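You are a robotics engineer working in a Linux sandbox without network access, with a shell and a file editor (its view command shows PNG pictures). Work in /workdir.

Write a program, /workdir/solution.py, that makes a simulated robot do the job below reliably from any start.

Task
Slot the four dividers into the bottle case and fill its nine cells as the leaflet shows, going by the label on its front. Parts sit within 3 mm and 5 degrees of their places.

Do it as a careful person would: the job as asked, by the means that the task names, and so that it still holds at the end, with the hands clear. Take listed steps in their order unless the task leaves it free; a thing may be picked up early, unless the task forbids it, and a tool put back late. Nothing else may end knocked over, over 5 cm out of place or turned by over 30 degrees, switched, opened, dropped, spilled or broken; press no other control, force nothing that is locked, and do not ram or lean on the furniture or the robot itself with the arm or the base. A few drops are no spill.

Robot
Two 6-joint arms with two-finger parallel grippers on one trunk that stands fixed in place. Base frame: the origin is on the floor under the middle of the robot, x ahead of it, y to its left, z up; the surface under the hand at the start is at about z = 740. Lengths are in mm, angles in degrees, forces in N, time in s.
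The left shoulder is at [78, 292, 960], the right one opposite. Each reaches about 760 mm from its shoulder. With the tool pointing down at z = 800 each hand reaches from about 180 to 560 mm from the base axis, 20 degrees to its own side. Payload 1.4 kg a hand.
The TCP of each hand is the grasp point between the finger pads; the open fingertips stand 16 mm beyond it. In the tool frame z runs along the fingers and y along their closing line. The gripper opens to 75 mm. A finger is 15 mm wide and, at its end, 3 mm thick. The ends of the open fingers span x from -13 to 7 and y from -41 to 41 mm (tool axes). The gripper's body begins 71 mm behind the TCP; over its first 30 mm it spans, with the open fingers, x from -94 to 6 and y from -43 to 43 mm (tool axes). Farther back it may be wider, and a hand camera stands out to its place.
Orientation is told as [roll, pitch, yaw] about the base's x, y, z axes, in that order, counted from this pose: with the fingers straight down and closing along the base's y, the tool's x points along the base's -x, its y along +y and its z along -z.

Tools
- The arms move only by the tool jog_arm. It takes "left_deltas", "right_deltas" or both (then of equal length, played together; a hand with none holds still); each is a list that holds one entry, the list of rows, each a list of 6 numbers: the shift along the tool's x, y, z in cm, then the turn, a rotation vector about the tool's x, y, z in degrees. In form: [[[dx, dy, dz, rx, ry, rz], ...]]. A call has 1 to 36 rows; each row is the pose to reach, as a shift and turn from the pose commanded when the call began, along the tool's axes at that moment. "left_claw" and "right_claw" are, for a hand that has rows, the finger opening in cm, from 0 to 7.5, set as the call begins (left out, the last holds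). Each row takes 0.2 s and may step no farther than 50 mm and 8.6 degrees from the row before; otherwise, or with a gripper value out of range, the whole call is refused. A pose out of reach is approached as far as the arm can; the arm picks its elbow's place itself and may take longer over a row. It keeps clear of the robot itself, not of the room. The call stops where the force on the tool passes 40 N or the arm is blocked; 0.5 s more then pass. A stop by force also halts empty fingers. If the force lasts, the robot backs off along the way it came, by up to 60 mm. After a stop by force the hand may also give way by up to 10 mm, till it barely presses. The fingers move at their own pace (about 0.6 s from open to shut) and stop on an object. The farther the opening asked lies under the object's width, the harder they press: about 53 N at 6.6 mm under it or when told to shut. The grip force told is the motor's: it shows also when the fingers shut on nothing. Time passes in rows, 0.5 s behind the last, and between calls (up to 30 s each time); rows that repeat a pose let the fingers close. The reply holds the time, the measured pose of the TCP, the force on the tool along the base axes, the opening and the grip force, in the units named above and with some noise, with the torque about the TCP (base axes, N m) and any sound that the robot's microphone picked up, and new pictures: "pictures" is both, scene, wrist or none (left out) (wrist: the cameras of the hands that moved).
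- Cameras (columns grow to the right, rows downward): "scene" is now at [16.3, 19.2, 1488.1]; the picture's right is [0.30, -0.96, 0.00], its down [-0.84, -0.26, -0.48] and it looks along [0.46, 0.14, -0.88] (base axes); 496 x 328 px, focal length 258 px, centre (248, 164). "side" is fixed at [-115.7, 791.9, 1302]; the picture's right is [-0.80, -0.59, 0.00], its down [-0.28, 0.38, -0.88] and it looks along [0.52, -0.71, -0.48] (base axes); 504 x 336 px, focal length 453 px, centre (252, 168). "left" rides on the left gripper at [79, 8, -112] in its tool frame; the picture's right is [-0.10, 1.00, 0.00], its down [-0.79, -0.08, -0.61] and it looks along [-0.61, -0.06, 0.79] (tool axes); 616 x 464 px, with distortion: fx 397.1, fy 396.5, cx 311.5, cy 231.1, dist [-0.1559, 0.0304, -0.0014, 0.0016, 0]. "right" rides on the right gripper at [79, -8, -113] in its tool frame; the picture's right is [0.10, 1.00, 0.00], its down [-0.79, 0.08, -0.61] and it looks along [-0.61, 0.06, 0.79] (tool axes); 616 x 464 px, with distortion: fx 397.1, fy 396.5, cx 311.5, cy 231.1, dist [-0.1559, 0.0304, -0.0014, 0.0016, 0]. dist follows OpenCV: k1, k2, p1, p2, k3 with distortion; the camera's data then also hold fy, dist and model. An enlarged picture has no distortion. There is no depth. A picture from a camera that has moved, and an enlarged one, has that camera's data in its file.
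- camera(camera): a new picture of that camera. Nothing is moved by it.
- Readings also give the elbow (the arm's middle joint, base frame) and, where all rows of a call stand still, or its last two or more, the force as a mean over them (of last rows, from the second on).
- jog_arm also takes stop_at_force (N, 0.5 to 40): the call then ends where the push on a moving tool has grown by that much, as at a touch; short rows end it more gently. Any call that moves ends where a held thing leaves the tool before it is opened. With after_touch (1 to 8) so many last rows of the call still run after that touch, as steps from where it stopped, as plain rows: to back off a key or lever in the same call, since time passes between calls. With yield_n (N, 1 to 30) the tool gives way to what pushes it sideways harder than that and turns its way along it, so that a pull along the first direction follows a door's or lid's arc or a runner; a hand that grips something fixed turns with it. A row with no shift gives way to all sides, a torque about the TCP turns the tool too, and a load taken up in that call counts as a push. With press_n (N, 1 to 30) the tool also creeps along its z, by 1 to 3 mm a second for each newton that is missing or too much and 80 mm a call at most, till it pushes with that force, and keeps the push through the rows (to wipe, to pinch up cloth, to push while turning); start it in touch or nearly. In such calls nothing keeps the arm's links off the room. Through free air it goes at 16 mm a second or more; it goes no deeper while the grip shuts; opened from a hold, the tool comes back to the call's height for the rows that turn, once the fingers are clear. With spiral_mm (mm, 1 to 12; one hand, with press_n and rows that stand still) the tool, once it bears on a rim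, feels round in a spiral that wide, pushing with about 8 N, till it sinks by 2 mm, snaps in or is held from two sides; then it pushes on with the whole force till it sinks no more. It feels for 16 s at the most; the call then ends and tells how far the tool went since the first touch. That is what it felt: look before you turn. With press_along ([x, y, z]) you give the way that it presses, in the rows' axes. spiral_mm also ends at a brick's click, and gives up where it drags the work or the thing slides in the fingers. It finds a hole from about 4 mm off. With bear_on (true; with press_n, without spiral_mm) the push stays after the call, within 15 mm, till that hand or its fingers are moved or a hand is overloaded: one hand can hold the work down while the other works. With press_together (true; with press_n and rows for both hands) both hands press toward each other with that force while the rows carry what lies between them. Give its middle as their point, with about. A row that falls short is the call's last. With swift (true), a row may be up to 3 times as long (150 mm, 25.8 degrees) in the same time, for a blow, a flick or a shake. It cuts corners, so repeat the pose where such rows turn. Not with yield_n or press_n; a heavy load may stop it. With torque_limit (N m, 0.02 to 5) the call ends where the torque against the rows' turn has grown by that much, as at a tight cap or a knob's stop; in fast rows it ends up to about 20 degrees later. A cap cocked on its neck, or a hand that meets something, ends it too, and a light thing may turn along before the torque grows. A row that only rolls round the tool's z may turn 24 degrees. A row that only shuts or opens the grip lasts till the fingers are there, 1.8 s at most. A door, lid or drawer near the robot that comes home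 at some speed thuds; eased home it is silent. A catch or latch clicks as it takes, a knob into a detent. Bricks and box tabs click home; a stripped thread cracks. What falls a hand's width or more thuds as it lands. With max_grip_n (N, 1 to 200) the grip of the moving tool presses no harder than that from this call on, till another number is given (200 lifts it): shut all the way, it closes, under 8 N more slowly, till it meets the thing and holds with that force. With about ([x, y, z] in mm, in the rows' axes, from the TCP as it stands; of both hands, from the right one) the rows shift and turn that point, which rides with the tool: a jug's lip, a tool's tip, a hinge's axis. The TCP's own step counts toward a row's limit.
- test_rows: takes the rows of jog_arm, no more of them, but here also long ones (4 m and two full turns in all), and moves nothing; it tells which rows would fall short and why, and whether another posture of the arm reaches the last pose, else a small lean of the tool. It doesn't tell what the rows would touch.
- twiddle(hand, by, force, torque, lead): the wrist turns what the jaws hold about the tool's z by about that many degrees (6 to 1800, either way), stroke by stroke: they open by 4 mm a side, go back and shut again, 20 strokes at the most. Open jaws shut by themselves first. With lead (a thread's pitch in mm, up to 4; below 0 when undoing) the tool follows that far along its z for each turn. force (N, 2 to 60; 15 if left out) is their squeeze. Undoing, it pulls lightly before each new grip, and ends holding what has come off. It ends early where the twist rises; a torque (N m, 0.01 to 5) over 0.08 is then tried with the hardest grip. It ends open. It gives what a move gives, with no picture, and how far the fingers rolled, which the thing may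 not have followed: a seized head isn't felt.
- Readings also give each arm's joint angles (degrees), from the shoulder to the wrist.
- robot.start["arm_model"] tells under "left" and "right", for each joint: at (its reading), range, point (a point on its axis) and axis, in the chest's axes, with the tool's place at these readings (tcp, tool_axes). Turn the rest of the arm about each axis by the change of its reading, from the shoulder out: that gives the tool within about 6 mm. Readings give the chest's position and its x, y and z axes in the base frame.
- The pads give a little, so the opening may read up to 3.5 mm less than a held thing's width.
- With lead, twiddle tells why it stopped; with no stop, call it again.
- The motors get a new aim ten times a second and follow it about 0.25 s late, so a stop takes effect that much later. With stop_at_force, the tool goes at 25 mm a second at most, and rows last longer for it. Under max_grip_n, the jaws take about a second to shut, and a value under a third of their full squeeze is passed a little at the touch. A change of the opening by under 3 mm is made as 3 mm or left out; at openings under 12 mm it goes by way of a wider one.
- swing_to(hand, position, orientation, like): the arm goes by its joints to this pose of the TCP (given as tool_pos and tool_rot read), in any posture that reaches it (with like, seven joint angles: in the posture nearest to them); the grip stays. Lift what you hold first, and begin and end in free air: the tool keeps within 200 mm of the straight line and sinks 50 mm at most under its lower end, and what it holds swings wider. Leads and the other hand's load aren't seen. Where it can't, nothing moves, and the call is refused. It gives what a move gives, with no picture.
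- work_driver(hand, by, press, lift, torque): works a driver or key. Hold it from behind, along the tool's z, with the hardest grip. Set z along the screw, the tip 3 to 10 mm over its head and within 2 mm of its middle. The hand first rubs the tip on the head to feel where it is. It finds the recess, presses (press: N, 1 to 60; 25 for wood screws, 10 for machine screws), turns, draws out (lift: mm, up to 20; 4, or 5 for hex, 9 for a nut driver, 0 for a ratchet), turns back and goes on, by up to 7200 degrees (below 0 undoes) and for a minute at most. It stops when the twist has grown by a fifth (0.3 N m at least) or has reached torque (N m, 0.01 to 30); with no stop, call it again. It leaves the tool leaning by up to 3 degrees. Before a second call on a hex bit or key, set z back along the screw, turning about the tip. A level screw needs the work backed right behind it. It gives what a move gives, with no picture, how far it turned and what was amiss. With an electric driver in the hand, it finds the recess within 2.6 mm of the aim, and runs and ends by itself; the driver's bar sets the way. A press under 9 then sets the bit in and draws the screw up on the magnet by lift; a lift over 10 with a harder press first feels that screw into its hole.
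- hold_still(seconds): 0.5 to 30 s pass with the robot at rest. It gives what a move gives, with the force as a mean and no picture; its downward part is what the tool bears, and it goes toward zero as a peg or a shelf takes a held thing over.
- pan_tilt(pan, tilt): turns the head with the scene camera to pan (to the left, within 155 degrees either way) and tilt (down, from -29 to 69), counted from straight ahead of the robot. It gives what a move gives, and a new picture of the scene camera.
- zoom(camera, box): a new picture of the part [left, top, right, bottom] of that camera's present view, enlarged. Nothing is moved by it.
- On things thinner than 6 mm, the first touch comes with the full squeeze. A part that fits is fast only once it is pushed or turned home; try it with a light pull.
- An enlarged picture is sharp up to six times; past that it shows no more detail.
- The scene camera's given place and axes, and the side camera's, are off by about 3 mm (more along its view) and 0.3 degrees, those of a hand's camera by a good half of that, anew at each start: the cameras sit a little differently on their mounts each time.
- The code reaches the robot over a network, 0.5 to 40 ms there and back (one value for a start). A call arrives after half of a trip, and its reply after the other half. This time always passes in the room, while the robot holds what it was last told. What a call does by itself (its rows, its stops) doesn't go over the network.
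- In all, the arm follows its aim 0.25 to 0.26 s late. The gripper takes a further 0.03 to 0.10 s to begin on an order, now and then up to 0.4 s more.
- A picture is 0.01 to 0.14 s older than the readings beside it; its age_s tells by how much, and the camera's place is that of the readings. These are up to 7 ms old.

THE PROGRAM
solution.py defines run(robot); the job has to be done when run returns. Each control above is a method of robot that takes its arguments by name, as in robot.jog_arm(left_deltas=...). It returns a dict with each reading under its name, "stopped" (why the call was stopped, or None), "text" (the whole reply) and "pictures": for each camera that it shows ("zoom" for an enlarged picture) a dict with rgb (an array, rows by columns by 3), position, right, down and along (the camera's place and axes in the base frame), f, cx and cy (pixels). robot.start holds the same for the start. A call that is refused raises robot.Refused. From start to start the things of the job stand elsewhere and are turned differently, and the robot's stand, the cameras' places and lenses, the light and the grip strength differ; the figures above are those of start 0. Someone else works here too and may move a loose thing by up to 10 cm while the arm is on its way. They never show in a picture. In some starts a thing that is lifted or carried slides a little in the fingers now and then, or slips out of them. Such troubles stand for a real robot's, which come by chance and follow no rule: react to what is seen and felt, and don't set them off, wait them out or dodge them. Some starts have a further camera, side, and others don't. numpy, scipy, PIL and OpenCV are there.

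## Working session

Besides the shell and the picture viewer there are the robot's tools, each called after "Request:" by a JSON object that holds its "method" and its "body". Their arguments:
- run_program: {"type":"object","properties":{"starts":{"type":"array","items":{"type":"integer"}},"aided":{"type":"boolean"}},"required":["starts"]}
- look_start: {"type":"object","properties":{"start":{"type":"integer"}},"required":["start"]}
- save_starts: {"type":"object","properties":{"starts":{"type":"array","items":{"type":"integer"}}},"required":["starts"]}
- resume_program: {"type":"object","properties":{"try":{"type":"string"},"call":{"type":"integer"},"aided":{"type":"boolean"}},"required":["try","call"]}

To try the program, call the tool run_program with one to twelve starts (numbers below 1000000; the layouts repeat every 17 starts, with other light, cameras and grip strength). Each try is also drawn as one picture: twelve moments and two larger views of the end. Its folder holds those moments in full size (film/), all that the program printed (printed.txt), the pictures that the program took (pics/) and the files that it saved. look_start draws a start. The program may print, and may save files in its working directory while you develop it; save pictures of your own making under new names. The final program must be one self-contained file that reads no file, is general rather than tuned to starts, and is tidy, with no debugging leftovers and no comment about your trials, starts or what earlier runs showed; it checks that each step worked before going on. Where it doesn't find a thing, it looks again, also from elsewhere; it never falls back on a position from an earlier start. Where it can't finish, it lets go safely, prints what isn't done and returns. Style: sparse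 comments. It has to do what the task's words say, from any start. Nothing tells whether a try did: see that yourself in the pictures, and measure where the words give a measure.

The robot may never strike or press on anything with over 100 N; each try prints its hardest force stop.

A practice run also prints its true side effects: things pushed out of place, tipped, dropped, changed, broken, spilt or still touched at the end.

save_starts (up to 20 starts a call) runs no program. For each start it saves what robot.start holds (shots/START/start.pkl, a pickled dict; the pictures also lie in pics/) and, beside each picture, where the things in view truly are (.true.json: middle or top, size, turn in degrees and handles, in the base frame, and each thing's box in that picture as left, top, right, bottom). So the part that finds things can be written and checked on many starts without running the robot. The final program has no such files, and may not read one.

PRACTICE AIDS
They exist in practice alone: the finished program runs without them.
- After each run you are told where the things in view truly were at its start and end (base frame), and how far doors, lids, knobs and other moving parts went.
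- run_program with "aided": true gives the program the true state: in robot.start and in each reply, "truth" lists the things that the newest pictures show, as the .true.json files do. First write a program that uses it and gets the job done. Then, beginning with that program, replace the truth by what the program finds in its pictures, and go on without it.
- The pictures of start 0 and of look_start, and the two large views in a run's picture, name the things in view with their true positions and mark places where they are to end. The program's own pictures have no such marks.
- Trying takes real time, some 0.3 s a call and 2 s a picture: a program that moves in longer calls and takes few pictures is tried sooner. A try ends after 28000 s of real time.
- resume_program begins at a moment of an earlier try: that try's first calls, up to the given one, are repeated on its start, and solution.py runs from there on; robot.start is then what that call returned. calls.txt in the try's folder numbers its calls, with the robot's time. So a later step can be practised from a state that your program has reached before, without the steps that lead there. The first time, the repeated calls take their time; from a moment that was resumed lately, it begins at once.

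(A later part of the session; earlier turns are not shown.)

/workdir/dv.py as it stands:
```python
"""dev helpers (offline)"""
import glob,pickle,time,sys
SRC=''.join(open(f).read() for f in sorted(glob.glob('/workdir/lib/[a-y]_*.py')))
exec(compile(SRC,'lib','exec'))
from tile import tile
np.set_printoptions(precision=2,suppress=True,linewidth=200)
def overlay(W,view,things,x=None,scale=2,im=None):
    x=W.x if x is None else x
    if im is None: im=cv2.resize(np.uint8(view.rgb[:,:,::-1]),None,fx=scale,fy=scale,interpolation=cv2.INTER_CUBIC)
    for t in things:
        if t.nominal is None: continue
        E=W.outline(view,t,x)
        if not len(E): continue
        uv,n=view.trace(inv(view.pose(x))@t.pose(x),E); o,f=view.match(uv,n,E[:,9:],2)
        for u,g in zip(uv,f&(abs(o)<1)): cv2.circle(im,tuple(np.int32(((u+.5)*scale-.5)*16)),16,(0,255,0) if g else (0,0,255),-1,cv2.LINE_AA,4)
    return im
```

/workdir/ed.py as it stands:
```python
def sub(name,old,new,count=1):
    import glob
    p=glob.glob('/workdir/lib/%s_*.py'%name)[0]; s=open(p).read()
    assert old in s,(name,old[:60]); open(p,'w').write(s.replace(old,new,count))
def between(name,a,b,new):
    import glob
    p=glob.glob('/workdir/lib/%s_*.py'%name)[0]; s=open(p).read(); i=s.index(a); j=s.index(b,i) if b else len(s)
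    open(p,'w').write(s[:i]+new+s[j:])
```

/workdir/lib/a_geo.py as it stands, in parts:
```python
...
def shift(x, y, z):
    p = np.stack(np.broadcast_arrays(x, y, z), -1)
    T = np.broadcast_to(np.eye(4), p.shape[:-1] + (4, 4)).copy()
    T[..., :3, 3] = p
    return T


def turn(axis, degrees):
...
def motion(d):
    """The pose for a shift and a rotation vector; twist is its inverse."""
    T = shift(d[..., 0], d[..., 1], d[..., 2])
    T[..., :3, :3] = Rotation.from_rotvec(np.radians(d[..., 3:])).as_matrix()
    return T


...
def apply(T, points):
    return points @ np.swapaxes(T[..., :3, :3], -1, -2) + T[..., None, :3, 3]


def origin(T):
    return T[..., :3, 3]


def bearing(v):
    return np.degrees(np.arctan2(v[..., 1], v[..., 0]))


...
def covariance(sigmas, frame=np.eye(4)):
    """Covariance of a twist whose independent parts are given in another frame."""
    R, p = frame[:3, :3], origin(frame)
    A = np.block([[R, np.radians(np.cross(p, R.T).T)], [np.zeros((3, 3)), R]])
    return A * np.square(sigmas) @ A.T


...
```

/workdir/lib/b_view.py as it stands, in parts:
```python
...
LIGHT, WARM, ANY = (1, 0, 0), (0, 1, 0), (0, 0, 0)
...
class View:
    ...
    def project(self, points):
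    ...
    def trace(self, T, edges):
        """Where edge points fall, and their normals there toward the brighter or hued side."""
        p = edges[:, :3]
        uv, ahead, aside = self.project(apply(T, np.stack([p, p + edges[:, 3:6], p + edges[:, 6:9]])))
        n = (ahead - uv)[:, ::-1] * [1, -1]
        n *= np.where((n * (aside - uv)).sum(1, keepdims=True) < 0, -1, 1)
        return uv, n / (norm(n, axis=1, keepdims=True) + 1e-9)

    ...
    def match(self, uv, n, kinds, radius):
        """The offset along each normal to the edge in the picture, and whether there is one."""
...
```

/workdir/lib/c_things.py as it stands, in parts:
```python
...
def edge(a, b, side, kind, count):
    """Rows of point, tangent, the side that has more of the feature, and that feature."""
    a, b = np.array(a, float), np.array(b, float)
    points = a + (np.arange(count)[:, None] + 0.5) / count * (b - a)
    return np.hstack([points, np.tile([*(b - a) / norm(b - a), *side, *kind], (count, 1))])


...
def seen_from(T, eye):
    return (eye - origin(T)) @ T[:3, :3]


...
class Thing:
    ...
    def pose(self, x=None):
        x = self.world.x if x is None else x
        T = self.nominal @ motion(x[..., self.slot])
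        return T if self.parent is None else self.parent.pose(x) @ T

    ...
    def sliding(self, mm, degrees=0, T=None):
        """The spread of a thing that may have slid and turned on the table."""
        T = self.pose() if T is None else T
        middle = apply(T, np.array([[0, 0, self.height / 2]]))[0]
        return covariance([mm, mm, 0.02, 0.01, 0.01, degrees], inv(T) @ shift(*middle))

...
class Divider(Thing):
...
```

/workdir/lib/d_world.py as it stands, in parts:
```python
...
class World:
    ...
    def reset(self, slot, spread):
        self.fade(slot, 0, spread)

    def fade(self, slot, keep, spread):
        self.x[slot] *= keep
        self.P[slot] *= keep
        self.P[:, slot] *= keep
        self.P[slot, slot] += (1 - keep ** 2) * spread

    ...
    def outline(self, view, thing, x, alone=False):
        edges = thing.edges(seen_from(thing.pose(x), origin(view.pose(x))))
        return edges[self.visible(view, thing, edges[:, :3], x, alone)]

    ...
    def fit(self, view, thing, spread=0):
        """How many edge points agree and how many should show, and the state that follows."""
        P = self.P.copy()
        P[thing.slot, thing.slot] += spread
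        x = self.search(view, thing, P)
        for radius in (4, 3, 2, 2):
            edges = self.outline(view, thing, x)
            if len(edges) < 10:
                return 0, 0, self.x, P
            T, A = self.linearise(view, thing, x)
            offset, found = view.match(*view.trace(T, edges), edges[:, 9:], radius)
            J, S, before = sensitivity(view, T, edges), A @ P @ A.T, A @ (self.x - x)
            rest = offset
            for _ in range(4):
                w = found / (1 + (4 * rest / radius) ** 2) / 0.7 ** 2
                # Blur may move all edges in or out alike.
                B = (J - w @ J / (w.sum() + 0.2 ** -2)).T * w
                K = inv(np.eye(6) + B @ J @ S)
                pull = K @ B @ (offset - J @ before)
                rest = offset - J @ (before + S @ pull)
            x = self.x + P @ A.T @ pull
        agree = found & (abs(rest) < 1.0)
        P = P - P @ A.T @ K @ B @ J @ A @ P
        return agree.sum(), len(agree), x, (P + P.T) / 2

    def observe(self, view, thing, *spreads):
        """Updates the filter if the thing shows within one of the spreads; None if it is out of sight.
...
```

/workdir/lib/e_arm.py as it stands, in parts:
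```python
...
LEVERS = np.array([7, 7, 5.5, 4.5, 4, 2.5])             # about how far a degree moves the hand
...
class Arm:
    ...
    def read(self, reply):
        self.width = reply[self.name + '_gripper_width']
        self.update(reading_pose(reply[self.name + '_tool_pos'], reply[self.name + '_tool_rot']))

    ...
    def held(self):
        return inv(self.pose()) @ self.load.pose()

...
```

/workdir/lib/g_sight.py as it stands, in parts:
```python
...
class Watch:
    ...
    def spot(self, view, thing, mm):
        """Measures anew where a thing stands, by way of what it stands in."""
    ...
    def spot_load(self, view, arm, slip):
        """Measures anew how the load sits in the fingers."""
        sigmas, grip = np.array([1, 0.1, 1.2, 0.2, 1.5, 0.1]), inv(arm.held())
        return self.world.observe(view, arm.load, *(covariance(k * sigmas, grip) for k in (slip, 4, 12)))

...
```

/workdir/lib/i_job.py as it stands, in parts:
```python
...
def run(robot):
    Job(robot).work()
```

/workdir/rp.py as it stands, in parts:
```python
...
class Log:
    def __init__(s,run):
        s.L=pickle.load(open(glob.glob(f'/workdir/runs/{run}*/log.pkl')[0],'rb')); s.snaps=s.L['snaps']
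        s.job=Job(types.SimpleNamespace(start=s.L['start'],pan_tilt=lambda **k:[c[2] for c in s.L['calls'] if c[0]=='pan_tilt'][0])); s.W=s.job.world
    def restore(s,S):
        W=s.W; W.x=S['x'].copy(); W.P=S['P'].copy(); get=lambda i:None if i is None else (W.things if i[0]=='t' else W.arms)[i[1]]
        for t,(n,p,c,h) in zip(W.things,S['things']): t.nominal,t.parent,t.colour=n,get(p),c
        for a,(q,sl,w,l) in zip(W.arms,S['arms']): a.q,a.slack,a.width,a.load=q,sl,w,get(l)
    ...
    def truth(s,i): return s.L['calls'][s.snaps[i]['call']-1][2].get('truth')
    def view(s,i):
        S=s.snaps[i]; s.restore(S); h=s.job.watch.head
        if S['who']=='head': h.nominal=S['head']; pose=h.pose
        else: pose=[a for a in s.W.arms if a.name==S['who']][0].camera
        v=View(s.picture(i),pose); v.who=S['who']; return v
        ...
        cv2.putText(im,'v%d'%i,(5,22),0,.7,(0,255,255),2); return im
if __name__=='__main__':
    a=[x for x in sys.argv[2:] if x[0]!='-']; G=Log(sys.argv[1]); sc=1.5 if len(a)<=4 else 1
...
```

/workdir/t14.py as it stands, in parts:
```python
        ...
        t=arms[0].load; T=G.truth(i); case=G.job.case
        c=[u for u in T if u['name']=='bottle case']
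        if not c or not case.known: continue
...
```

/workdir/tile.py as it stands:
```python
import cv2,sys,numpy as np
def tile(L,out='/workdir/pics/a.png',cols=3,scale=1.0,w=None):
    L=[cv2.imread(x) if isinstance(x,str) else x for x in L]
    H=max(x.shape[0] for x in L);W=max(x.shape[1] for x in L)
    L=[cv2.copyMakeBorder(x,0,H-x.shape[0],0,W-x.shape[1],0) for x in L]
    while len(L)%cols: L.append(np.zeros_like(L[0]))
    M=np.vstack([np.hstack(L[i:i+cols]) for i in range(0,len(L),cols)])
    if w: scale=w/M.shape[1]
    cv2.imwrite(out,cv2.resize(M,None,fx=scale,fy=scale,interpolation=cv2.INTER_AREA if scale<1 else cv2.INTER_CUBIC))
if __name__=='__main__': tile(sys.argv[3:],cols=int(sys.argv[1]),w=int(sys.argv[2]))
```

View /workdir/pics/a.png

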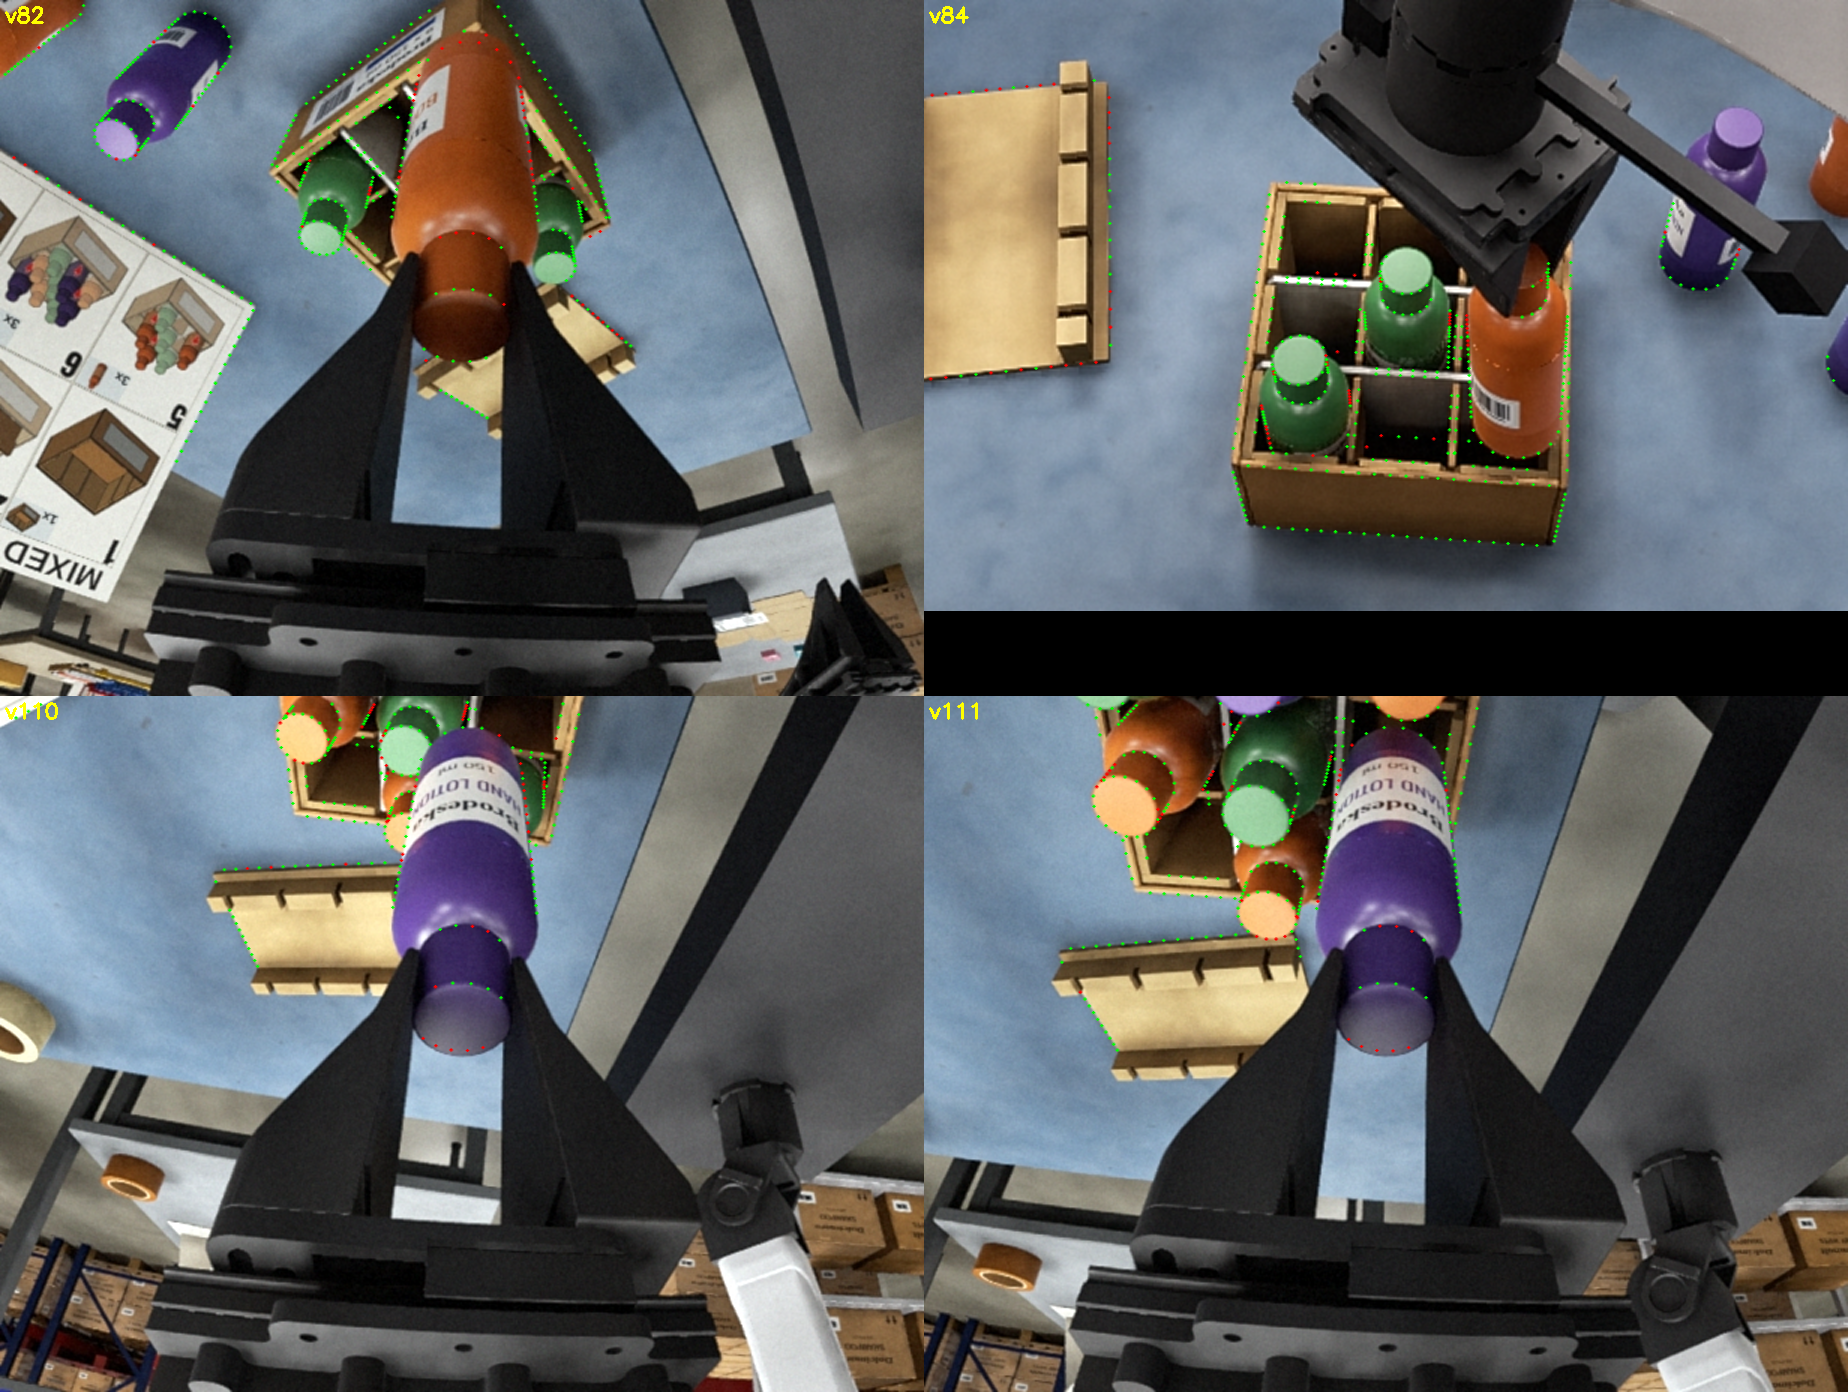

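```bash
cd /workdir && export OMP_NUM_THREADS=1 && nproc && free -g | head -2 && cat > t15.py <<'EOF'
"""residuals of held things in wrist views, by edge type"""
from rp import *
import collections
R=collections.defaultdict(list); SH=collections.defaultdict(list)
for d in sorted(sum([glob.glob('runs/%s*'%a) for a in sys.argv[1:] if a[0]!='-'],[])):
    G=Log(d[5:]); W=G.W; seen=set()
    for i,S in enumerate(G.snaps):
        G.restore(S); arms=[a for a in W.arms if a.load]
        if not arms: seen=set(); continue
        if S['who']=='head' or seen: continue
        seen={1}; a=arms[0]; t=a.load; v=G.view(i)
        W.observe(v,G.job.case,G.job.case.sliding(3,1.5))
        ag,n,x,P=W.fit(v,t,covariance([1,.1,1.2,.2,1.5,.1],inv(a.held())))
        SH[str(t)].append(ag/max(n,1))
        E=W.outline(v,t,x); T=inv(v.pose(x))@t.pose(x); uv,nn=v.trace(T,E); o,f=v.match(uv,nn,E[:,9:],4)
        for e,oo,ff in zip(E,o,f):
            if isinstance(t,Bottle):
                k=('flank' if abs(e[5])>.9 else 'ring',round(float(norm(e[:2]))),int(e[2]//17*17) if abs(e[5])>.9 else round(e[2]),'' if abs(e[5])>.9 else int(e[8]),t.colour if '-c' in sys.argv else '')
            else:
                k=(t.colour,'len' if abs(e[3])>.9 else 'end' if abs(e[5])>.9 else 'corner',round(e[2]) if abs(e[5])<.9 else 0,'near' if e[1]*seen_from(t.pose(x),origin(v.pose(x)))[1]>0 else 'far')
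            R[k].append((oo,ff))
for k,v in sorted(R.items()):
    v=np.array(v); o=v[v[:,1]>0,0]
    if len(v)>20: print(k,len(v),'found %.2f'%v[:,1].mean(),'pct',np.percentile(o,[10,25,50,75,90]) if len(o) else '')
for k,v in SH.items(): print(k,np.percentile(v,[0,10,50,90]))
EOF
python3 t15.py 013 014 015
```

```text
1
               total        used        free      shared  buff/cache   available
Mem:               3           0           2           0           1           3
('brown', 'end', 0, 'far') 50 found 0.94 pct [-0.04  0.07  0.15  0.31  0.56]
('brown', 'len', 0, 'near') 165 found 0.55 pct [-0.16 -0.06  0.05  0.15  0.22]
('brown', 'len', 78, 'far') 229 found 0.67 pct [-0.14 -0.05  0.05  0.17  0.27]
('brown', 'len', 78, 'near') 229 found 0.94 pct [-0.22 -0.06  0.05  0.18  0.33]
('flank', 21, 0, '', '') 480 found 0.97 pct [-0.88 -0.27  0.08  0.35  0.73]
('flank', 21, 17, '', '') 568 found 0.98 pct [-0.8  -0.45 -0.06  0.41  1.17]
('flank', 21, 34, '', '') 415 found 0.99 pct [-0.98 -0.64 -0.23  0.18  1.07]
('flank', 21, 51, '', '') 650 found 0.98 pct [-0.9  -0.53 -0.13  0.3   1.28]
('flank', 21, 68, '', '') 1090 found 0.97 pct [-0.44 -0.05  0.4   1.19  2.15]
('flank', 21, 85, '', '') 872 found 1.00 pct [-0.18  0.13  0.34  0.64  1.12]
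('ring', 12, 116, -1, '') 722 found 0.99 pct [-0.08  0.03  0.18  0.4   0.77]
('ring', 12, 137, -1, '') 616 found 0.83 pct [-0.52 -0.28 -0.06  0.15  0.36]
('ring', 12, 137, 1, '') 593 found 1.00 pct [-0.45 -0.13  0.27  0.8   1.48]
('ring', 21, 4, 1, '') 439 found 0.99 pct [-1.06 -0.13  0.11  0.32  0.68]
('white', 'end', 0, 'far') 30 found 1.00 pct [-0.14 -0.07  0.02  0.17  0.58]
('white', 'len', 0, 'near') 163 found 1.00 pct [-0.28 -0.18 -0.08  0.07  0.26]
('white', 'len', 78, 'far') 216 found 0.99 pct [-0.23 -0.16 -0.07  0.02  0.11]
('white', 'len', 78, 'near') 216 found 0.79 pct [-0.27 -0.18 -0.08  0.03  0.18]
brown divider [0.46 0.54 0.76 0.9 ]
white divider [0.63 0.77 0.97 1.  ]
green bottle [0.55 0.72 0.83 0.93]
orange bottle [0.38 0.65 0.82 0.92]
purple bottle [0.52 0.64 0.85 0.93]
```

```bash
cd /workdir && export OMP_NUM_THREADS=1 && cat > t16.py <<'EOF'
from rp import *
ims=[]
for d in sorted(sum([glob.glob('runs/%s*'%a) for a in sys.argv[1:] if a[0]!='-'],[])):
    G=Log(d[5:]); W=G.W; n=0; cnt=0
    for i,S in enumerate(G.snaps):
        G.restore(S); arms=[a for a in W.arms if a.load]
        if not arms: n=0; continue
        if S['who']=='head' or not isinstance(arms[0].load,Divider): continue
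        n+=1
        if n!=2: continue
        cnt+=1
        if cnt in (2,4): continue
        t=arms[0].load; v=G.view(i); T=inv(v.pose(W.x))@t.pose(); eye=origin(inv(T)); s=np.sign(eye[0])
        uv=v.project(apply(T,np.array([[72*s,0,78.],[75*s,0,75],[75*s,0,3]])))
        im=np.uint8(v.rgb[:260,270:370,::-1]); im=cv2.resize(im,None,fx=2,fy=2,interpolation=cv2.INTER_CUBIC)
        for u in uv: cv2.circle(im,tuple(np.int32((u-[270,0])*2+[-22,0])),2,(0,255,0),-1)
        cv2.putText(im,'%d,%d'%(abs(eye[0]),eye[2]),(5,500),0,.6,(0,255,255),2)
        ims.append(im)
tile(ims,cols=9)
EOF
python3 t16.py 013 014 015
```

```text
(no output)
```

View /workdir/pics/a.png

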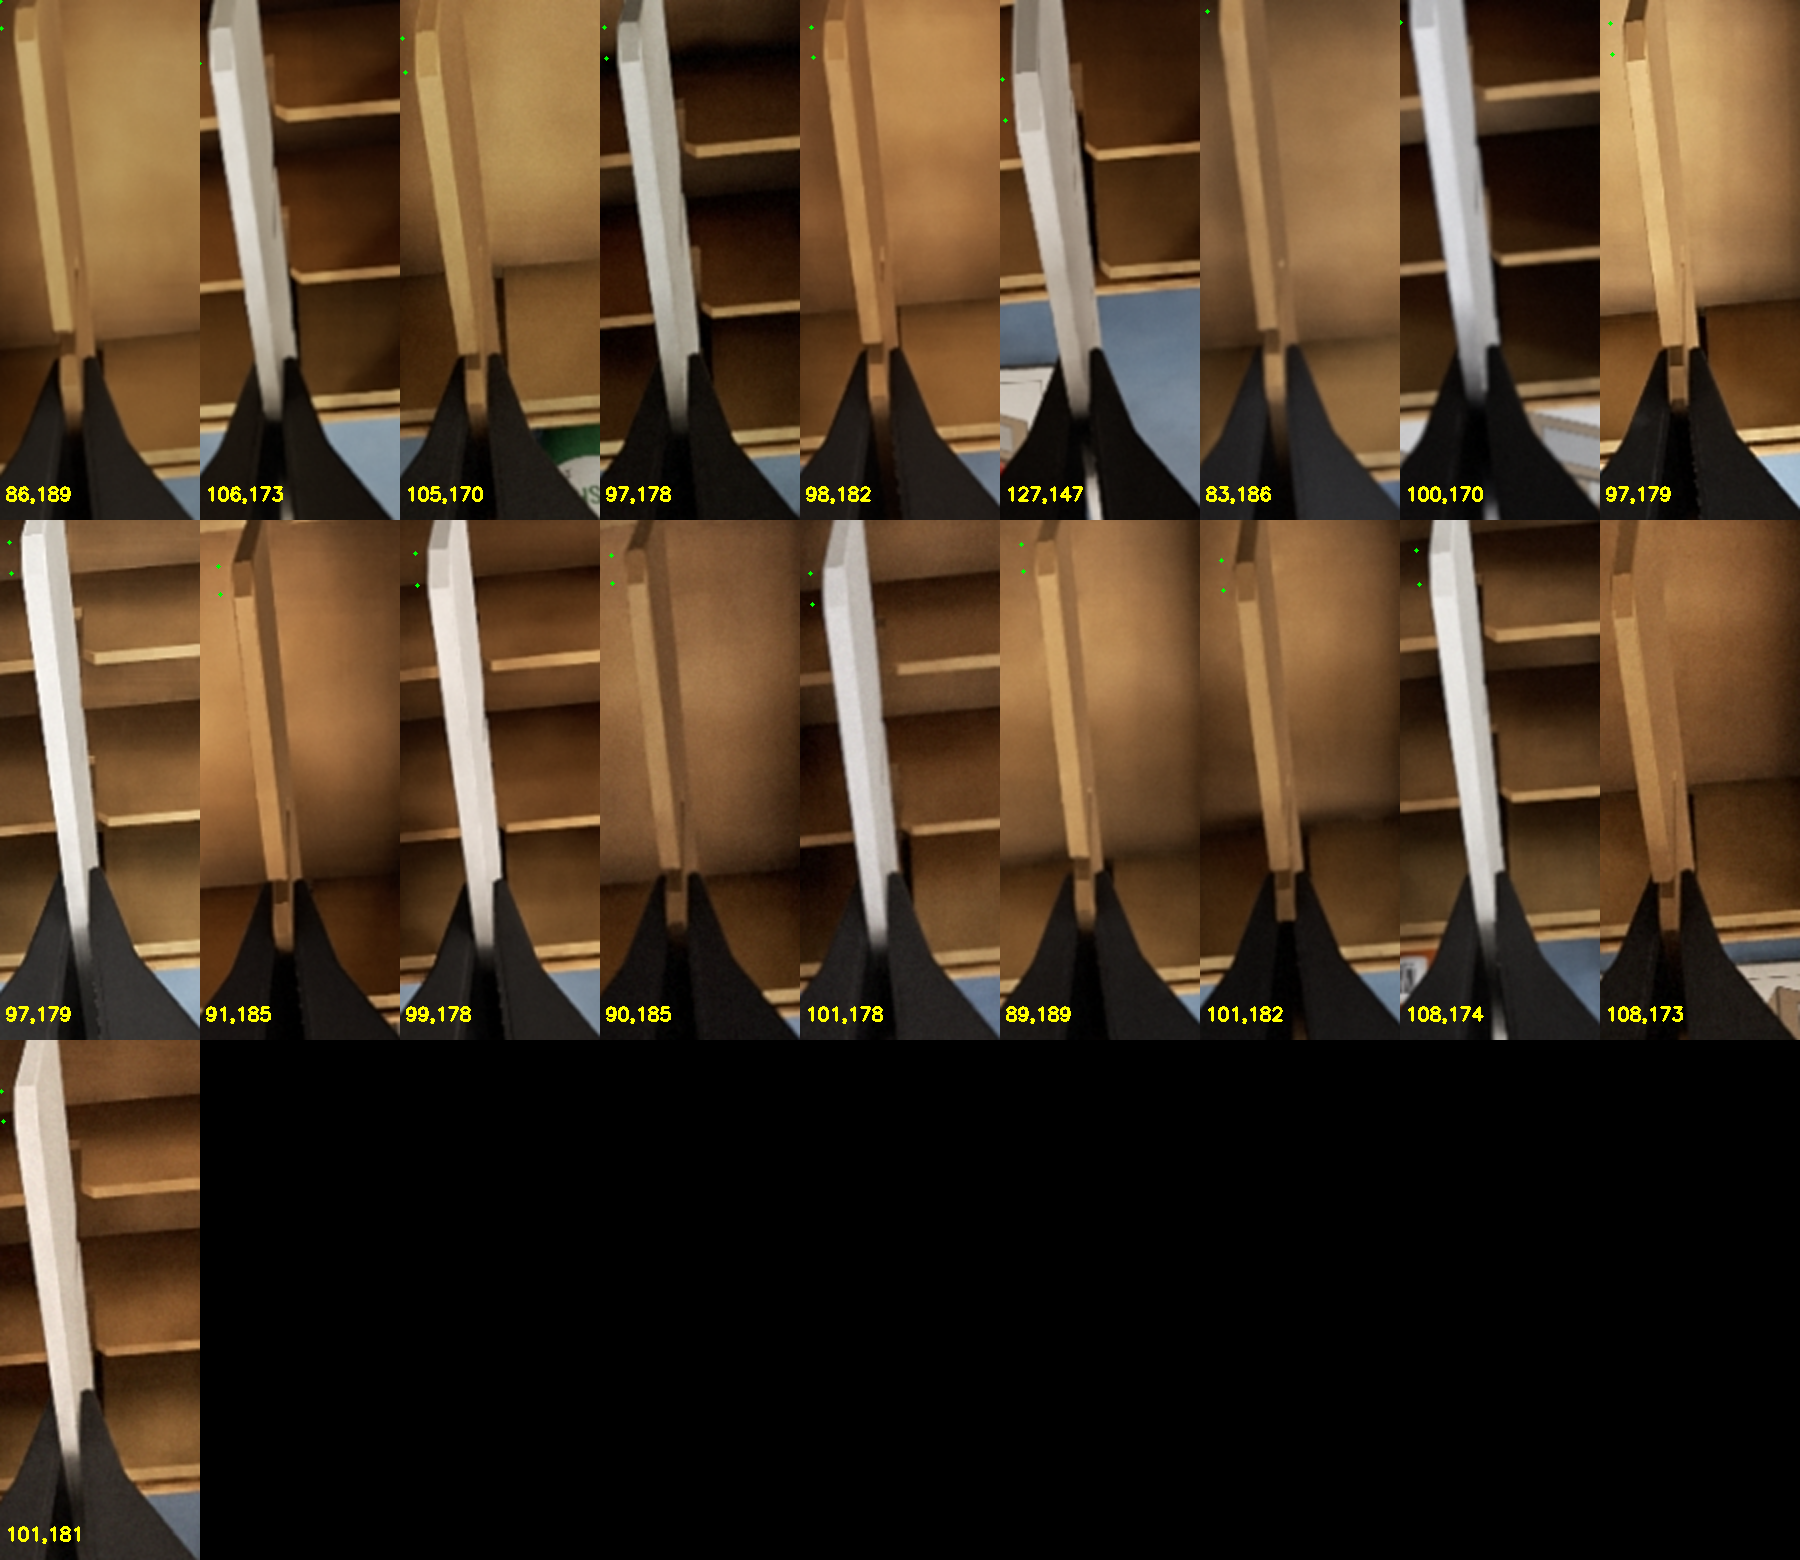

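```bash
cd /workdir && export OMP_NUM_THREADS=1 && cat > mkseq.py <<'EOF'
"""cut the three views of each insertion out of the logs -> seq/*.pkl"""
from rp import *
import os
os.makedirs('seq',exist_ok=True)
for d in sorted(sum([glob.glob('runs/%s*'%a) for a in sys.argv[1:] if a[0]!='-'],[])):
    G=Log(d[5:]); W=G.W; seqs=[]; who=''.join(S['who'][0] for S in G.snaps); i=0
    while i<len(who)-3:
        load=[[a[3] for a in G.snaps[k]['arms'] if a[3]] for k in range(i,i+4)]
        if who[i]=='h' and who[i+1]==who[i+2]!='h' and who[i+3]=='h' and all(load) and not any(a[3] for a in G.snaps[i-1]['arms']): seqs.append([i,i+1,i+2,i+3]); i+=3
        i+=1
    keep={G.snaps[k]['call']-1 for s in seqs for k in s}
    calls=[c if (k in keep or c[0]=='pan_tilt') else ('',0,0) for k,c in enumerate(G.L['calls'])]
    snaps=[dict(S,fits=[]) if any(k in s for s in seqs) else None for k,S in enumerate(G.snaps)]
    pickle.dump(dict(start=G.L['start'],calls=calls,snaps=snaps,seqs=seqs),open('seq/%s.pkl'%d[5:],'wb')); print(d,len(seqs))
EOF
python3 mkseq.py 013 014 015
python3 - <<'EOF'
import re
s=open('/workdir/rp.py').read()
s=s.replace("s.L=pickle.load(open(glob.glob(f'/workdir/runs/{run}*/log.pkl')[0],'rb'))","s.L=pickle.load(open(run if run.endswith('.pkl') else glob.glob(f'/workdir/runs/{run}*/log.pkl')[0],'rb'))")
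open('/workdir/rp.py','w').write(s)
EOF
cat > t17.py <<'EOF'
"""in-hand measurement benchmark: synthetic slips on logged insertions"""
from rp import *
import collections
SLIPS={'none':[0,0,0,0,0,0],'z6':[0,0,6,0,0,0],'z11':[0,0,11,0,0,0],'x4r4':[4,0,3,0,4,0],'r-8':[0,0,2,0,-8,0]}
def bench(policies,slips=SLIPS,kinds=(Bottle,Divider),verbose=False):
    R=collections.defaultdict(list)
    for f in sorted(glob.glob('seq/*.pkl')):
        G=Log(f); W=G.W; watch=G.job.watch; case=watch.case
        for seq in G.L['seqs']:
            views=[G.view(k) for k in seq[1:]]; G.restore(G.snaps[seq[1]])
            arm=[a for a in W.arms if a.load][0]; t=arm.load
            if not isinstance(t,kinds): continue
            T=G.truth(seq[3]); c=[u for u in T if u['name']=='bottle case']; cand=[u for u in T if u['name'].endswith('bottle' if isinstance(t,Bottle) else 'divider')]
            if not c: continue
            for name,slip in slips.items():
                for pn,policy in policies.items():
                    G.restore(G.snaps[seq[1]]); W.random=np.random.default_rng(1)
                    up=inv(arm.pose())@shift(*origin(arm.pose()))@turn(Z,bearing(arm.pose()[:3,1])-90)
                    t.nominal=up@motion(np.array(slip,float))@inv(up)@t.nominal
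                    def get(k):
                        S=G.snaps[seq[k]]
                        for a,(q,sl,w,l) in zip(W.arms,S['arms']):
                            W.fade(a.drift,np.exp(-norm((a.q-q)*LEVERS)/250),np.eye(6)*.05**2); a.q,a.slack,a.width=q,sl,w
                        W.reset(W.jitter,covariance([0.1]*3+[0.04 if k<3 else 0.005]*3))
                        if k==3: watch.head.nominal=S['head']
                        v=views[k-1]; p=v.pose0=getattr(v,'pose0',v.pose); v.pose=lambda x:p(x)@motion(x[...,W.jitter]); return v
                    try: ok=policy(watch,arm,get)
                    except Trouble: ok=False
                    mid=apply(t.pose(),np.array([[0,0,t.height/2]]))[0]-origin(case.pose())-[0,0,43]
                    u=min(cand,key=lambda u:norm(np.subtract(u['centre'],c[0]['centre'])-mid))
                    e=np.subtract(u['centre'],c[0]['centre'])-mid; tilt=np.degrees(np.arccos(min(1,t.pose()[2,2])))
                    row=(norm(e[:2]),abs(e[2]),abs(tilt-u.get('tilt',0)),not ok)
                    R[(type(t).__name__,name,pn)].append(row)
                    if verbose and (row[0]>3 or row[1]>4 or row[2]>3 or not ok): print(f[4:-4],seq[1],t,name,pn,np.array(row))
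    for k,v in sorted(R.items()):
        v=np.array(v,float); print('%-8s%-6s%-8s'%k,len(v),'xy',np.percentile(v[:,0],[50,90,100]).round(1),'z',np.percentile(v[:,1],[50,90,100]).round(1),'tilt',np.percentile(v[:,2],[50,90,100]).round(1),'bad %d lost %d'%(((v[:,0]>3)|(v[:,1]>4)|(v[:,2]>3)).sum(),v[:,3].sum()))
def current(watch,arm,get):
    v=get(1); watch.spot(v,watch.case,3); watch.spot_load(v,arm,1)
    v=get(2); found=watch.spot(v,watch.case,.3),watch.spot_load(v,arm,.5)
    v=get(3); watch.spot(v,watch.case,.1 if found[0] else 1)
    return bool(watch.spot_load(v,arm,.1 if found[1] else 1) or found[1])
if __name__=='__main__': bench({'cur':current})
EOF
time python3 t17.py
```

```text
runs/013_start1 13
runs/013_start4 13
runs/013_start9 13
runs/014_start36 13
runs/014_start41 13
runs/014_start42 13
runs/015_start37 14
runs/015_start39 14
runs/015_start40 13
Bottle  none  cur      82 xy [0.8 1.2 1.8] z [0.6 1.5 2.8] tilt [0.3 0.6 1.2] bad 0 lost 0
Bottle  r-8   cur      82 xy [ 0.8  1.3 14.7] z [0.6 1.4 2.9] tilt [ 0.3  0.7 16.4] bad 1 lost 0
Bottle  x4r4  cur      82 xy [0.7 1.2 1.7] z [0.5 1.3 2.6] tilt [0.3 0.7 1.2] bad 0 lost 0
Bottle  z11   cur      82 xy [0.8 1.3 3. ] z [0.6 1.5 9.1] tilt [0.3 0.7 1.1] bad 1 lost 0
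Bottle  z6    cur      82 xy [0.9 1.4 2. ] z [0.7 1.6 3.1] tilt [0.3 0.7 1.2] bad 0 lost 0
Divider none  cur      37 xy [ 0.6  1.3 13.2] z [ 1.   1.9 15.8] tilt [ 0.3  0.7 18. ] bad 2 lost 0
Divider r-8   cur      37 xy [0.7 3.5 5.5] z [1.5 5.4 7. ] tilt [0.6 6.4 8.2] bad 10 lost 0
Divider x4r4  cur      37 xy [0.8 2.8 4.7] z [ 1.2  2.9 18.5] tilt [0.7 2.8 5. ] bad 5 lost 0
Divider z11   cur      37 xy [0.7 1.8 6.3] z [ 2.4 10.5 11.5] tilt [0.4 2.2 3.8] bad 13 lost 0
Divider z6    cur      37 xy [0.5 1.4 1.9] z [1.6 6.3 7.3] tilt [0.3 1.  2.9] bad 9 lost 0
real	2m50.440s
user	2m49.136s
sys	0m1.127s
```

```bash
cd /workdir && export OMP_NUM_THREADS=1 && cat > t18.py <<'EOF'
from t17 import *
import dv
OPT=dict(corner=0,notch=0)
_edges=Divider.edges
def edges(self,eye):
    rows=[_edges(self,eye)]; w,h=self.half,self.height
    for d in (-1,1):
        if OPT['corner'] and d*eye[0]>w:
            rows.append(edge((d*w,-.8,h-3),(d*w,.8,h-3),(-d,0,1),LIGHT,3))
            if OPT['corner']>1: rows.append(edge((d*(w-3),-.8,h),(d*(w-3),.8,h),(-d,0,0),LIGHT,3))
    return np.vstack(rows)
Divider.edges=edges
def make(corner=0,sig=(1,.1,1.2,.2,1.5,.1),wrist=(),head=(4,12),h0=.1):
    def load(watch,v,arm,ks):
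        g=inv(arm.held()); return watch.world.observe(v,arm.load,*(covariance(k*np.array(sig),g) for k in ks))
    def policy(watch,arm,get):
        OPT['corner']=corner
        v=get(1); watch.spot(v,watch.case,3); load(watch,v,arm,(1,)+wrist)
        v=get(2); found=watch.spot(v,watch.case,.3),load(watch,v,arm,(.5,)+wrist)
        v=get(3); watch.spot(v,watch.case,.1 if found[0] else 1)
        return bool(load(watch,v,arm,(h0 if found[1] else 1,)+head) or found[1])
    return policy
if __name__=='__main__':
    S=(1,.1,3,.2,1.5,.1)
    bench({'a':make(),'b c1':make(1),'c c2':make(2),'d z3':make(1,S,head=(3,)),'e z3h1':make(1,S,head=(3,),h0=1)},kinds=Divider)
EOF
time python3 t18.py
```

```text
Divider none  a        37 xy [0.6 1.3 1.9] z [1.  1.9 7. ] tilt [0.3 0.5 2.8] bad 1 lost 0
Divider none  b c1     37 xy [0.7 1.3 1.9] z [1.1 1.9 7.3] tilt [0.6 1.2 2.3] bad 1 lost 0
Divider none  c c2     37 xy [0.7 1.5 2.7] z [1.  1.9 2.3] tilt [0.5 1.3 1.9] bad 0 lost 0
Divider none  d z3     37 xy [0.8 1.3 2.1] z [1.1 2.1 7. ] tilt [0.6 1.2 2. ] bad 1 lost 0
Divider none  e z3h1   37 xy [0.8 1.3 2.3] z [1.1 2.  3. ] tilt [0.4 1.1 1.4] bad 0 lost 0
Divider r-8   a        37 xy [0.7 3.9 5.5] z [1.7 5.4 7. ] tilt [0.6 6.9 8.2] bad 12 lost 0
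Divider r-8   b c1     37 xy [0.9 3.9 5.5] z [2.1 5.2 7.3] tilt [1.4 5.1 8.4] bad 11 lost 0
Divider r-8   c c2     37 xy [0.9 3.8 5.5] z [1.5 5.2 7.2] tilt [0.8 7.5 9.2] bad 9 lost 0
Divider r-8   d z3     37 xy [0.9 3.7 7.7] z [1.8 6.3 9.7] tilt [ 1.3  6.  11.5] bad 11 lost 0
Divider r-8   e z3h1   37 xy [0.7 3.5 7.7] z [1.9 6.2 9.7] tilt [ 0.6  5.2 11.5] bad 12 lost 0
Divider x4r4  a        37 xy [0.8 2.5 4.7] z [1.2 2.8 3.3] tilt [0.7 2.8 4.1] bad 5 lost 0
Divider x4r4  b c1     37 xy [0.8 2.5 4.5] z [1.1 2.7 7.7] tilt [0.9 3.4 5.5] bad 9 lost 0
Divider x4r4  c c2     37 xy [0.8 2.2 4.5] z [1.2 2.7 8.4] tilt [0.6 3.1 5.5] bad 6 lost 0
Divider x4r4  d z3     37 xy [0.9 2.6 4.6] z [0.9 1.8 2.8] tilt [1.2 3.5 5.6] bad 10 lost 0
Divider x4r4  e z3h1   37 xy [0.9 2.6 4.7] z [0.8 1.8 3.2] tilt [0.6 2.5 5.6] bad 5 lost 0
Divider z11   a        37 xy [0.7 1.8 3.6] z [ 2.6 10.7 11.7] tilt [0.4 2.  2.9] bad 15 lost 0
Divider z11   b c1     37 xy [0.8 1.7 3.6] z [ 2.2 10.6 11.4] tilt [0.9 2.6 7.8] bad 14 lost 0
Divider z11   c c2     37 xy [0.9 1.7 3.6] z [ 2.3 10.8 11.8] tilt [0.9 2.  3.3] bad 13 lost 0
Divider z11   d z3     37 xy [0.8 2.2 4.4] z [ 1.7  6.9 10.7] tilt [0.7 1.7 2.6] bad 6 lost 0
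Divider z11   e z3h1   37 xy [0.7 1.9 4.3] z [ 1.1  6.9 10.7] tilt [0.4 1.5 2.6] bad 6 lost 0
Divider z6    a        37 xy [0.6 1.5 3.7] z [1.6 6.3 7.3] tilt [0.3 1.  2.9] bad 10 lost 0
Divider z6    b c1     37 xy [0.7 1.5 4. ] z [2.  6.3 7.7] tilt [0.7 1.8 2.3] bad 10 lost 0
Divider z6    c c2     37 xy [0.7 1.2 2.8] z [2.  5.4 6.7] tilt [0.7 1.4 2.1] bad 9 lost 0
Divider z6    d z3     37 xy [0.7 1.3 2.1] z [1.5 4.7 7.1] tilt [0.8 1.7 3.1] bad 6 lost 0
Divider z6    e z3h1   37 xy [0.6 1.2 2.2] z [1.3 4.  5.3] tilt [0.5 1.6 2.6] bad 4 lost 0
real	3m19.719s
user	3m18.134s
sys	0m0.452s
```

```bash
cd /workdir && export OMP_NUM_THREADS=1 && python3 - <<'EOF'
from ed import *
sub('d',"""        agree = found & (abs(rest) < 1.0)
""","""        agree = found & (abs(rest) < np.maximum(1, 0.7 * view.focal[0] / apply(T, edges[:, :3])[:, 2]))
""")
EOF
cat > t18.py <<'EOF'
from t17 import *
def observe(W,view,thing,spreads,pen,enough):
    best,state=.5,None
    for k,spread in enumerate(spreads):
        a,n,x,P=W.fit(view,thing,spread)
        if n<24 and k==0: return None
        share=a/max(n,24)-pen*k
        if share>best: best,state=share,(x,P)
        if best>enough: break
    if state: W.x,W.P=state
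    return bool(state)
def make(sig=(1,.1,3,.2,1.5,.1),wrist=(4,),head=(4,),h0=1,pen=.15,enough=(.5,.7),w1=.5):
    def load(watch,v,arm,ks,e):
        g=inv(arm.held()); return observe(watch.world,v,arm.load,[covariance(k*np.array(sig),g) for k in ks],pen,e)
    def policy(watch,arm,get):
        v=get(1); watch.spot(v,watch.case,3); load(watch,v,arm,(1,)+wrist,enough[0])
        v=get(2); found=watch.spot(v,watch.case,.3),load(watch,v,arm,(w1,)+wrist,enough[0])
        v=get(3); watch.spot(v,watch.case,.1 if found[0] else 1)
        return bool(load(watch,v,arm,(h0,)+head,enough[1]) or found[1])
    return policy
if __name__=='__main__':
    bench({'a':make(),'b':make(wrist=()),'c':make(pen=.2,enough=(.6,.6)),'d':make(pen=.15,enough=(.5,.7),h0=.5),'e':make(pen=.1,wrist=(),head=(3,6),enough=(.5,.8))},slips={k:SLIPS[k] for k in ('none','z6','r-8','x4r4')})
EOF
time timeout 570 python3 t18.py
```

```text
Bottle  none  a        82 xy [0.8 1.4 2.2] z [0.6 1.5 2.7] tilt [0.3 0.7 1.4] bad 0 lost 0
Bottle  none  b        82 xy [0.8 1.4 2.2] z [0.6 1.5 2.7] tilt [0.3 0.7 1.4] bad 0 lost 0
Bottle  none  c        82 xy [0.8 1.4 2.2] z [0.6 1.5 2.7] tilt [0.3 0.7 1.4] bad 0 lost 0
Bottle  none  d        82 xy [0.8 1.3 1.9] z [0.5 1.5 2.3] tilt [0.3 0.6 1.2] bad 0 lost 0
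Bottle  none  e        82 xy [0.8 1.4 2.2] z [0.6 1.5 2.7] tilt [0.3 0.7 1.4] bad 0 lost 0
Bottle  r-8   a        82 xy [0.7 1.6 2.4] z [0.7 1.7 3.3] tilt [0.3 0.8 1.3] bad 0 lost 0
Bottle  r-8   b        82 xy [0.7 1.6 2.4] z [0.7 1.7 3.3] tilt [0.3 0.8 1.3] bad 0 lost 0
Bottle  r-8   c        82 xy [0.7 1.7 2.4] z [0.7 1.7 3.3] tilt [0.4 0.8 3.7] bad 1 lost 0
Bottle  r-8   d        82 xy [0.7 1.4 2.5] z [0.6 1.5 3. ] tilt [0.3 0.9 2.8] bad 0 lost 0
Bottle  r-8   e        82 xy [0.7 1.6 2.4] z [0.7 1.7 3.3] tilt [0.3 0.8 1.3] bad 0 lost 0
Bottle  x4r4  a        82 xy [0.7 1.3 2.6] z [0.6 1.6 5.9] tilt [0.3 0.8 1.4] bad 2 lost 0
Bottle  x4r4  b        82 xy [0.7 1.3 2.6] z [0.6 1.6 5.9] tilt [0.3 0.8 1.4] bad 2 lost 0
Bottle  x4r4  c        82 xy [0.7 1.3 2.6] z [0.6 1.6 5.9] tilt [0.3 0.8 1.4] bad 2 lost 0
Bottle  x4r4  d        82 xy [0.7 1.2 2.4] z [0.6 1.2 4.4] tilt [0.3 0.8 1.8] bad 1 lost 0
Bottle  x4r4  e        82 xy [0.7 1.3 2.6] z [0.6 1.5 5.9] tilt [0.3 0.8 1.4] bad 1 lost 0
Bottle  z6    a        82 xy [0.7 1.4 2.2] z [0.6 1.6 2.7] tilt [0.3 0.7 1.3] bad 0 lost 0
Bottle  z6    b        82 xy [0.7 1.4 2.2] z [0.6 1.6 2.7] tilt [0.3 0.7 1.3] bad 0 lost 0
Bottle  z6    c        82 xy [0.7 1.4 2.2] z [0.6 1.6 2.7] tilt [0.3 0.7 1.3] bad 0 lost 0
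Bottle  z6    d        82 xy [0.8 1.3 2. ] z [0.5 1.5 2.3] tilt [0.3 0.6 1. ] bad 0 lost 0
Bottle  z6    e        82 xy [0.7 1.4 2.2] z [0.7 1.6 2.7] tilt [0.3 0.7 1.3] bad 0 lost 0
Divider none  a        37 xy [0.7 1.3 2.4] z [1.  2.  2.8] tilt [0.3 0.5 0.8] bad 0 lost 0
Divider none  b        37 xy [0.6 1.3 2.4] z [1.  2.  2.8] tilt [0.3 0.5 0.8] bad 0 lost 0
Divider none  c        37 xy [0.7 1.3 2.4] z [1.  2.  2.8] tilt [0.3 0.5 0.8] bad 0 lost 0
Divider none  d        37 xy [0.6 1.3 1.9] z [1.  1.9 2.8] tilt [0.3 0.5 0.8] bad 0 lost 0
Divider none  e        37 xy [0.6 1.3 2.4] z [1.  2.  2.8] tilt [0.3 0.5 0.8] bad 0 lost 0
Divider r-8   a        37 xy [0.8 4.  7.1] z [1.7 6.  6.3] tilt [ 0.5  6.5 11.3] bad 13 lost 1
Divider r-8   b        37 xy [0.8 3.4 7.1] z [1.7 5.8 6.3] tilt [ 0.5  6.5 11.3] bad 13 lost 1
Divider r-8   c        37 xy [0.8 4.  7.1] z [1.7 6.  6.3] tilt [ 0.6  6.5 11.3] bad 14 lost 1
Divider r-8   d        37 xy [0.7 3.9 7.1] z [1.8 6.  6.7] tilt [ 0.5  6.9 11.3] bad 12 lost 1
Divider r-8   e        37 xy [0.8 3.4 7.1] z [1.5 5.8 6.3] tilt [ 0.5  6.5 11.3] bad 12 lost 1
Divider x4r4  a        37 xy [0.8 2.7 5.6] z [0.8 1.5 2.5] tilt [0.6 2.9 3.6] bad 6 lost 0
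Divider x4r4  b        37 xy [0.8 2.7 5.6] z [0.8 1.5 2.5] tilt [0.6 2.9 3.6] bad 6 lost 0
Divider x4r4  c        37 xy [0.8 2.7 5.6] z [0.8 1.5 2.5] tilt [0.6 2.9 3.4] bad 6 lost 0
Divider x4r4  d        37 xy [0.8 3.  5.4] z [0.9 1.6 2.3] tilt [0.6 2.9 3.6] bad 7 lost 0
Divider x4r4  e        37 xy [0.8 2.7 5.6] z [0.8 1.5 2.5] tilt [0.6 2.9 3.6] bad 6 lost 0
Divider z6    a        37 xy [0.6 1.3 2.3] z [1.1 3.9 6.1] tilt [0.3 0.5 0.9] bad 3 lost 0
Divider z6    b        37 xy [0.6 1.3 2.3] z [1.1 3.9 6.1] tilt [0.3 0.5 0.9] bad 3 lost 0
Divider z6    c        37 xy [0.5 1.3 2.3] z [1.1 3.9 6.1] tilt [0.3 0.5 0.9] bad 3 lost 0
Divider z6    d        37 xy [0.6 1.4 4.2] z [1.2 3.9 6.1] tilt [0.3 0.5 0.9] bad 4 lost 0
Divider z6    e        37 xy [0.6 1.3 2.3] z [1.1 3.9 6.1] tilt [0.3 0.5 0.9] bad 3 lost 0
real	9m3.295s
user	8m56.443s
sys	0m0.663s
```

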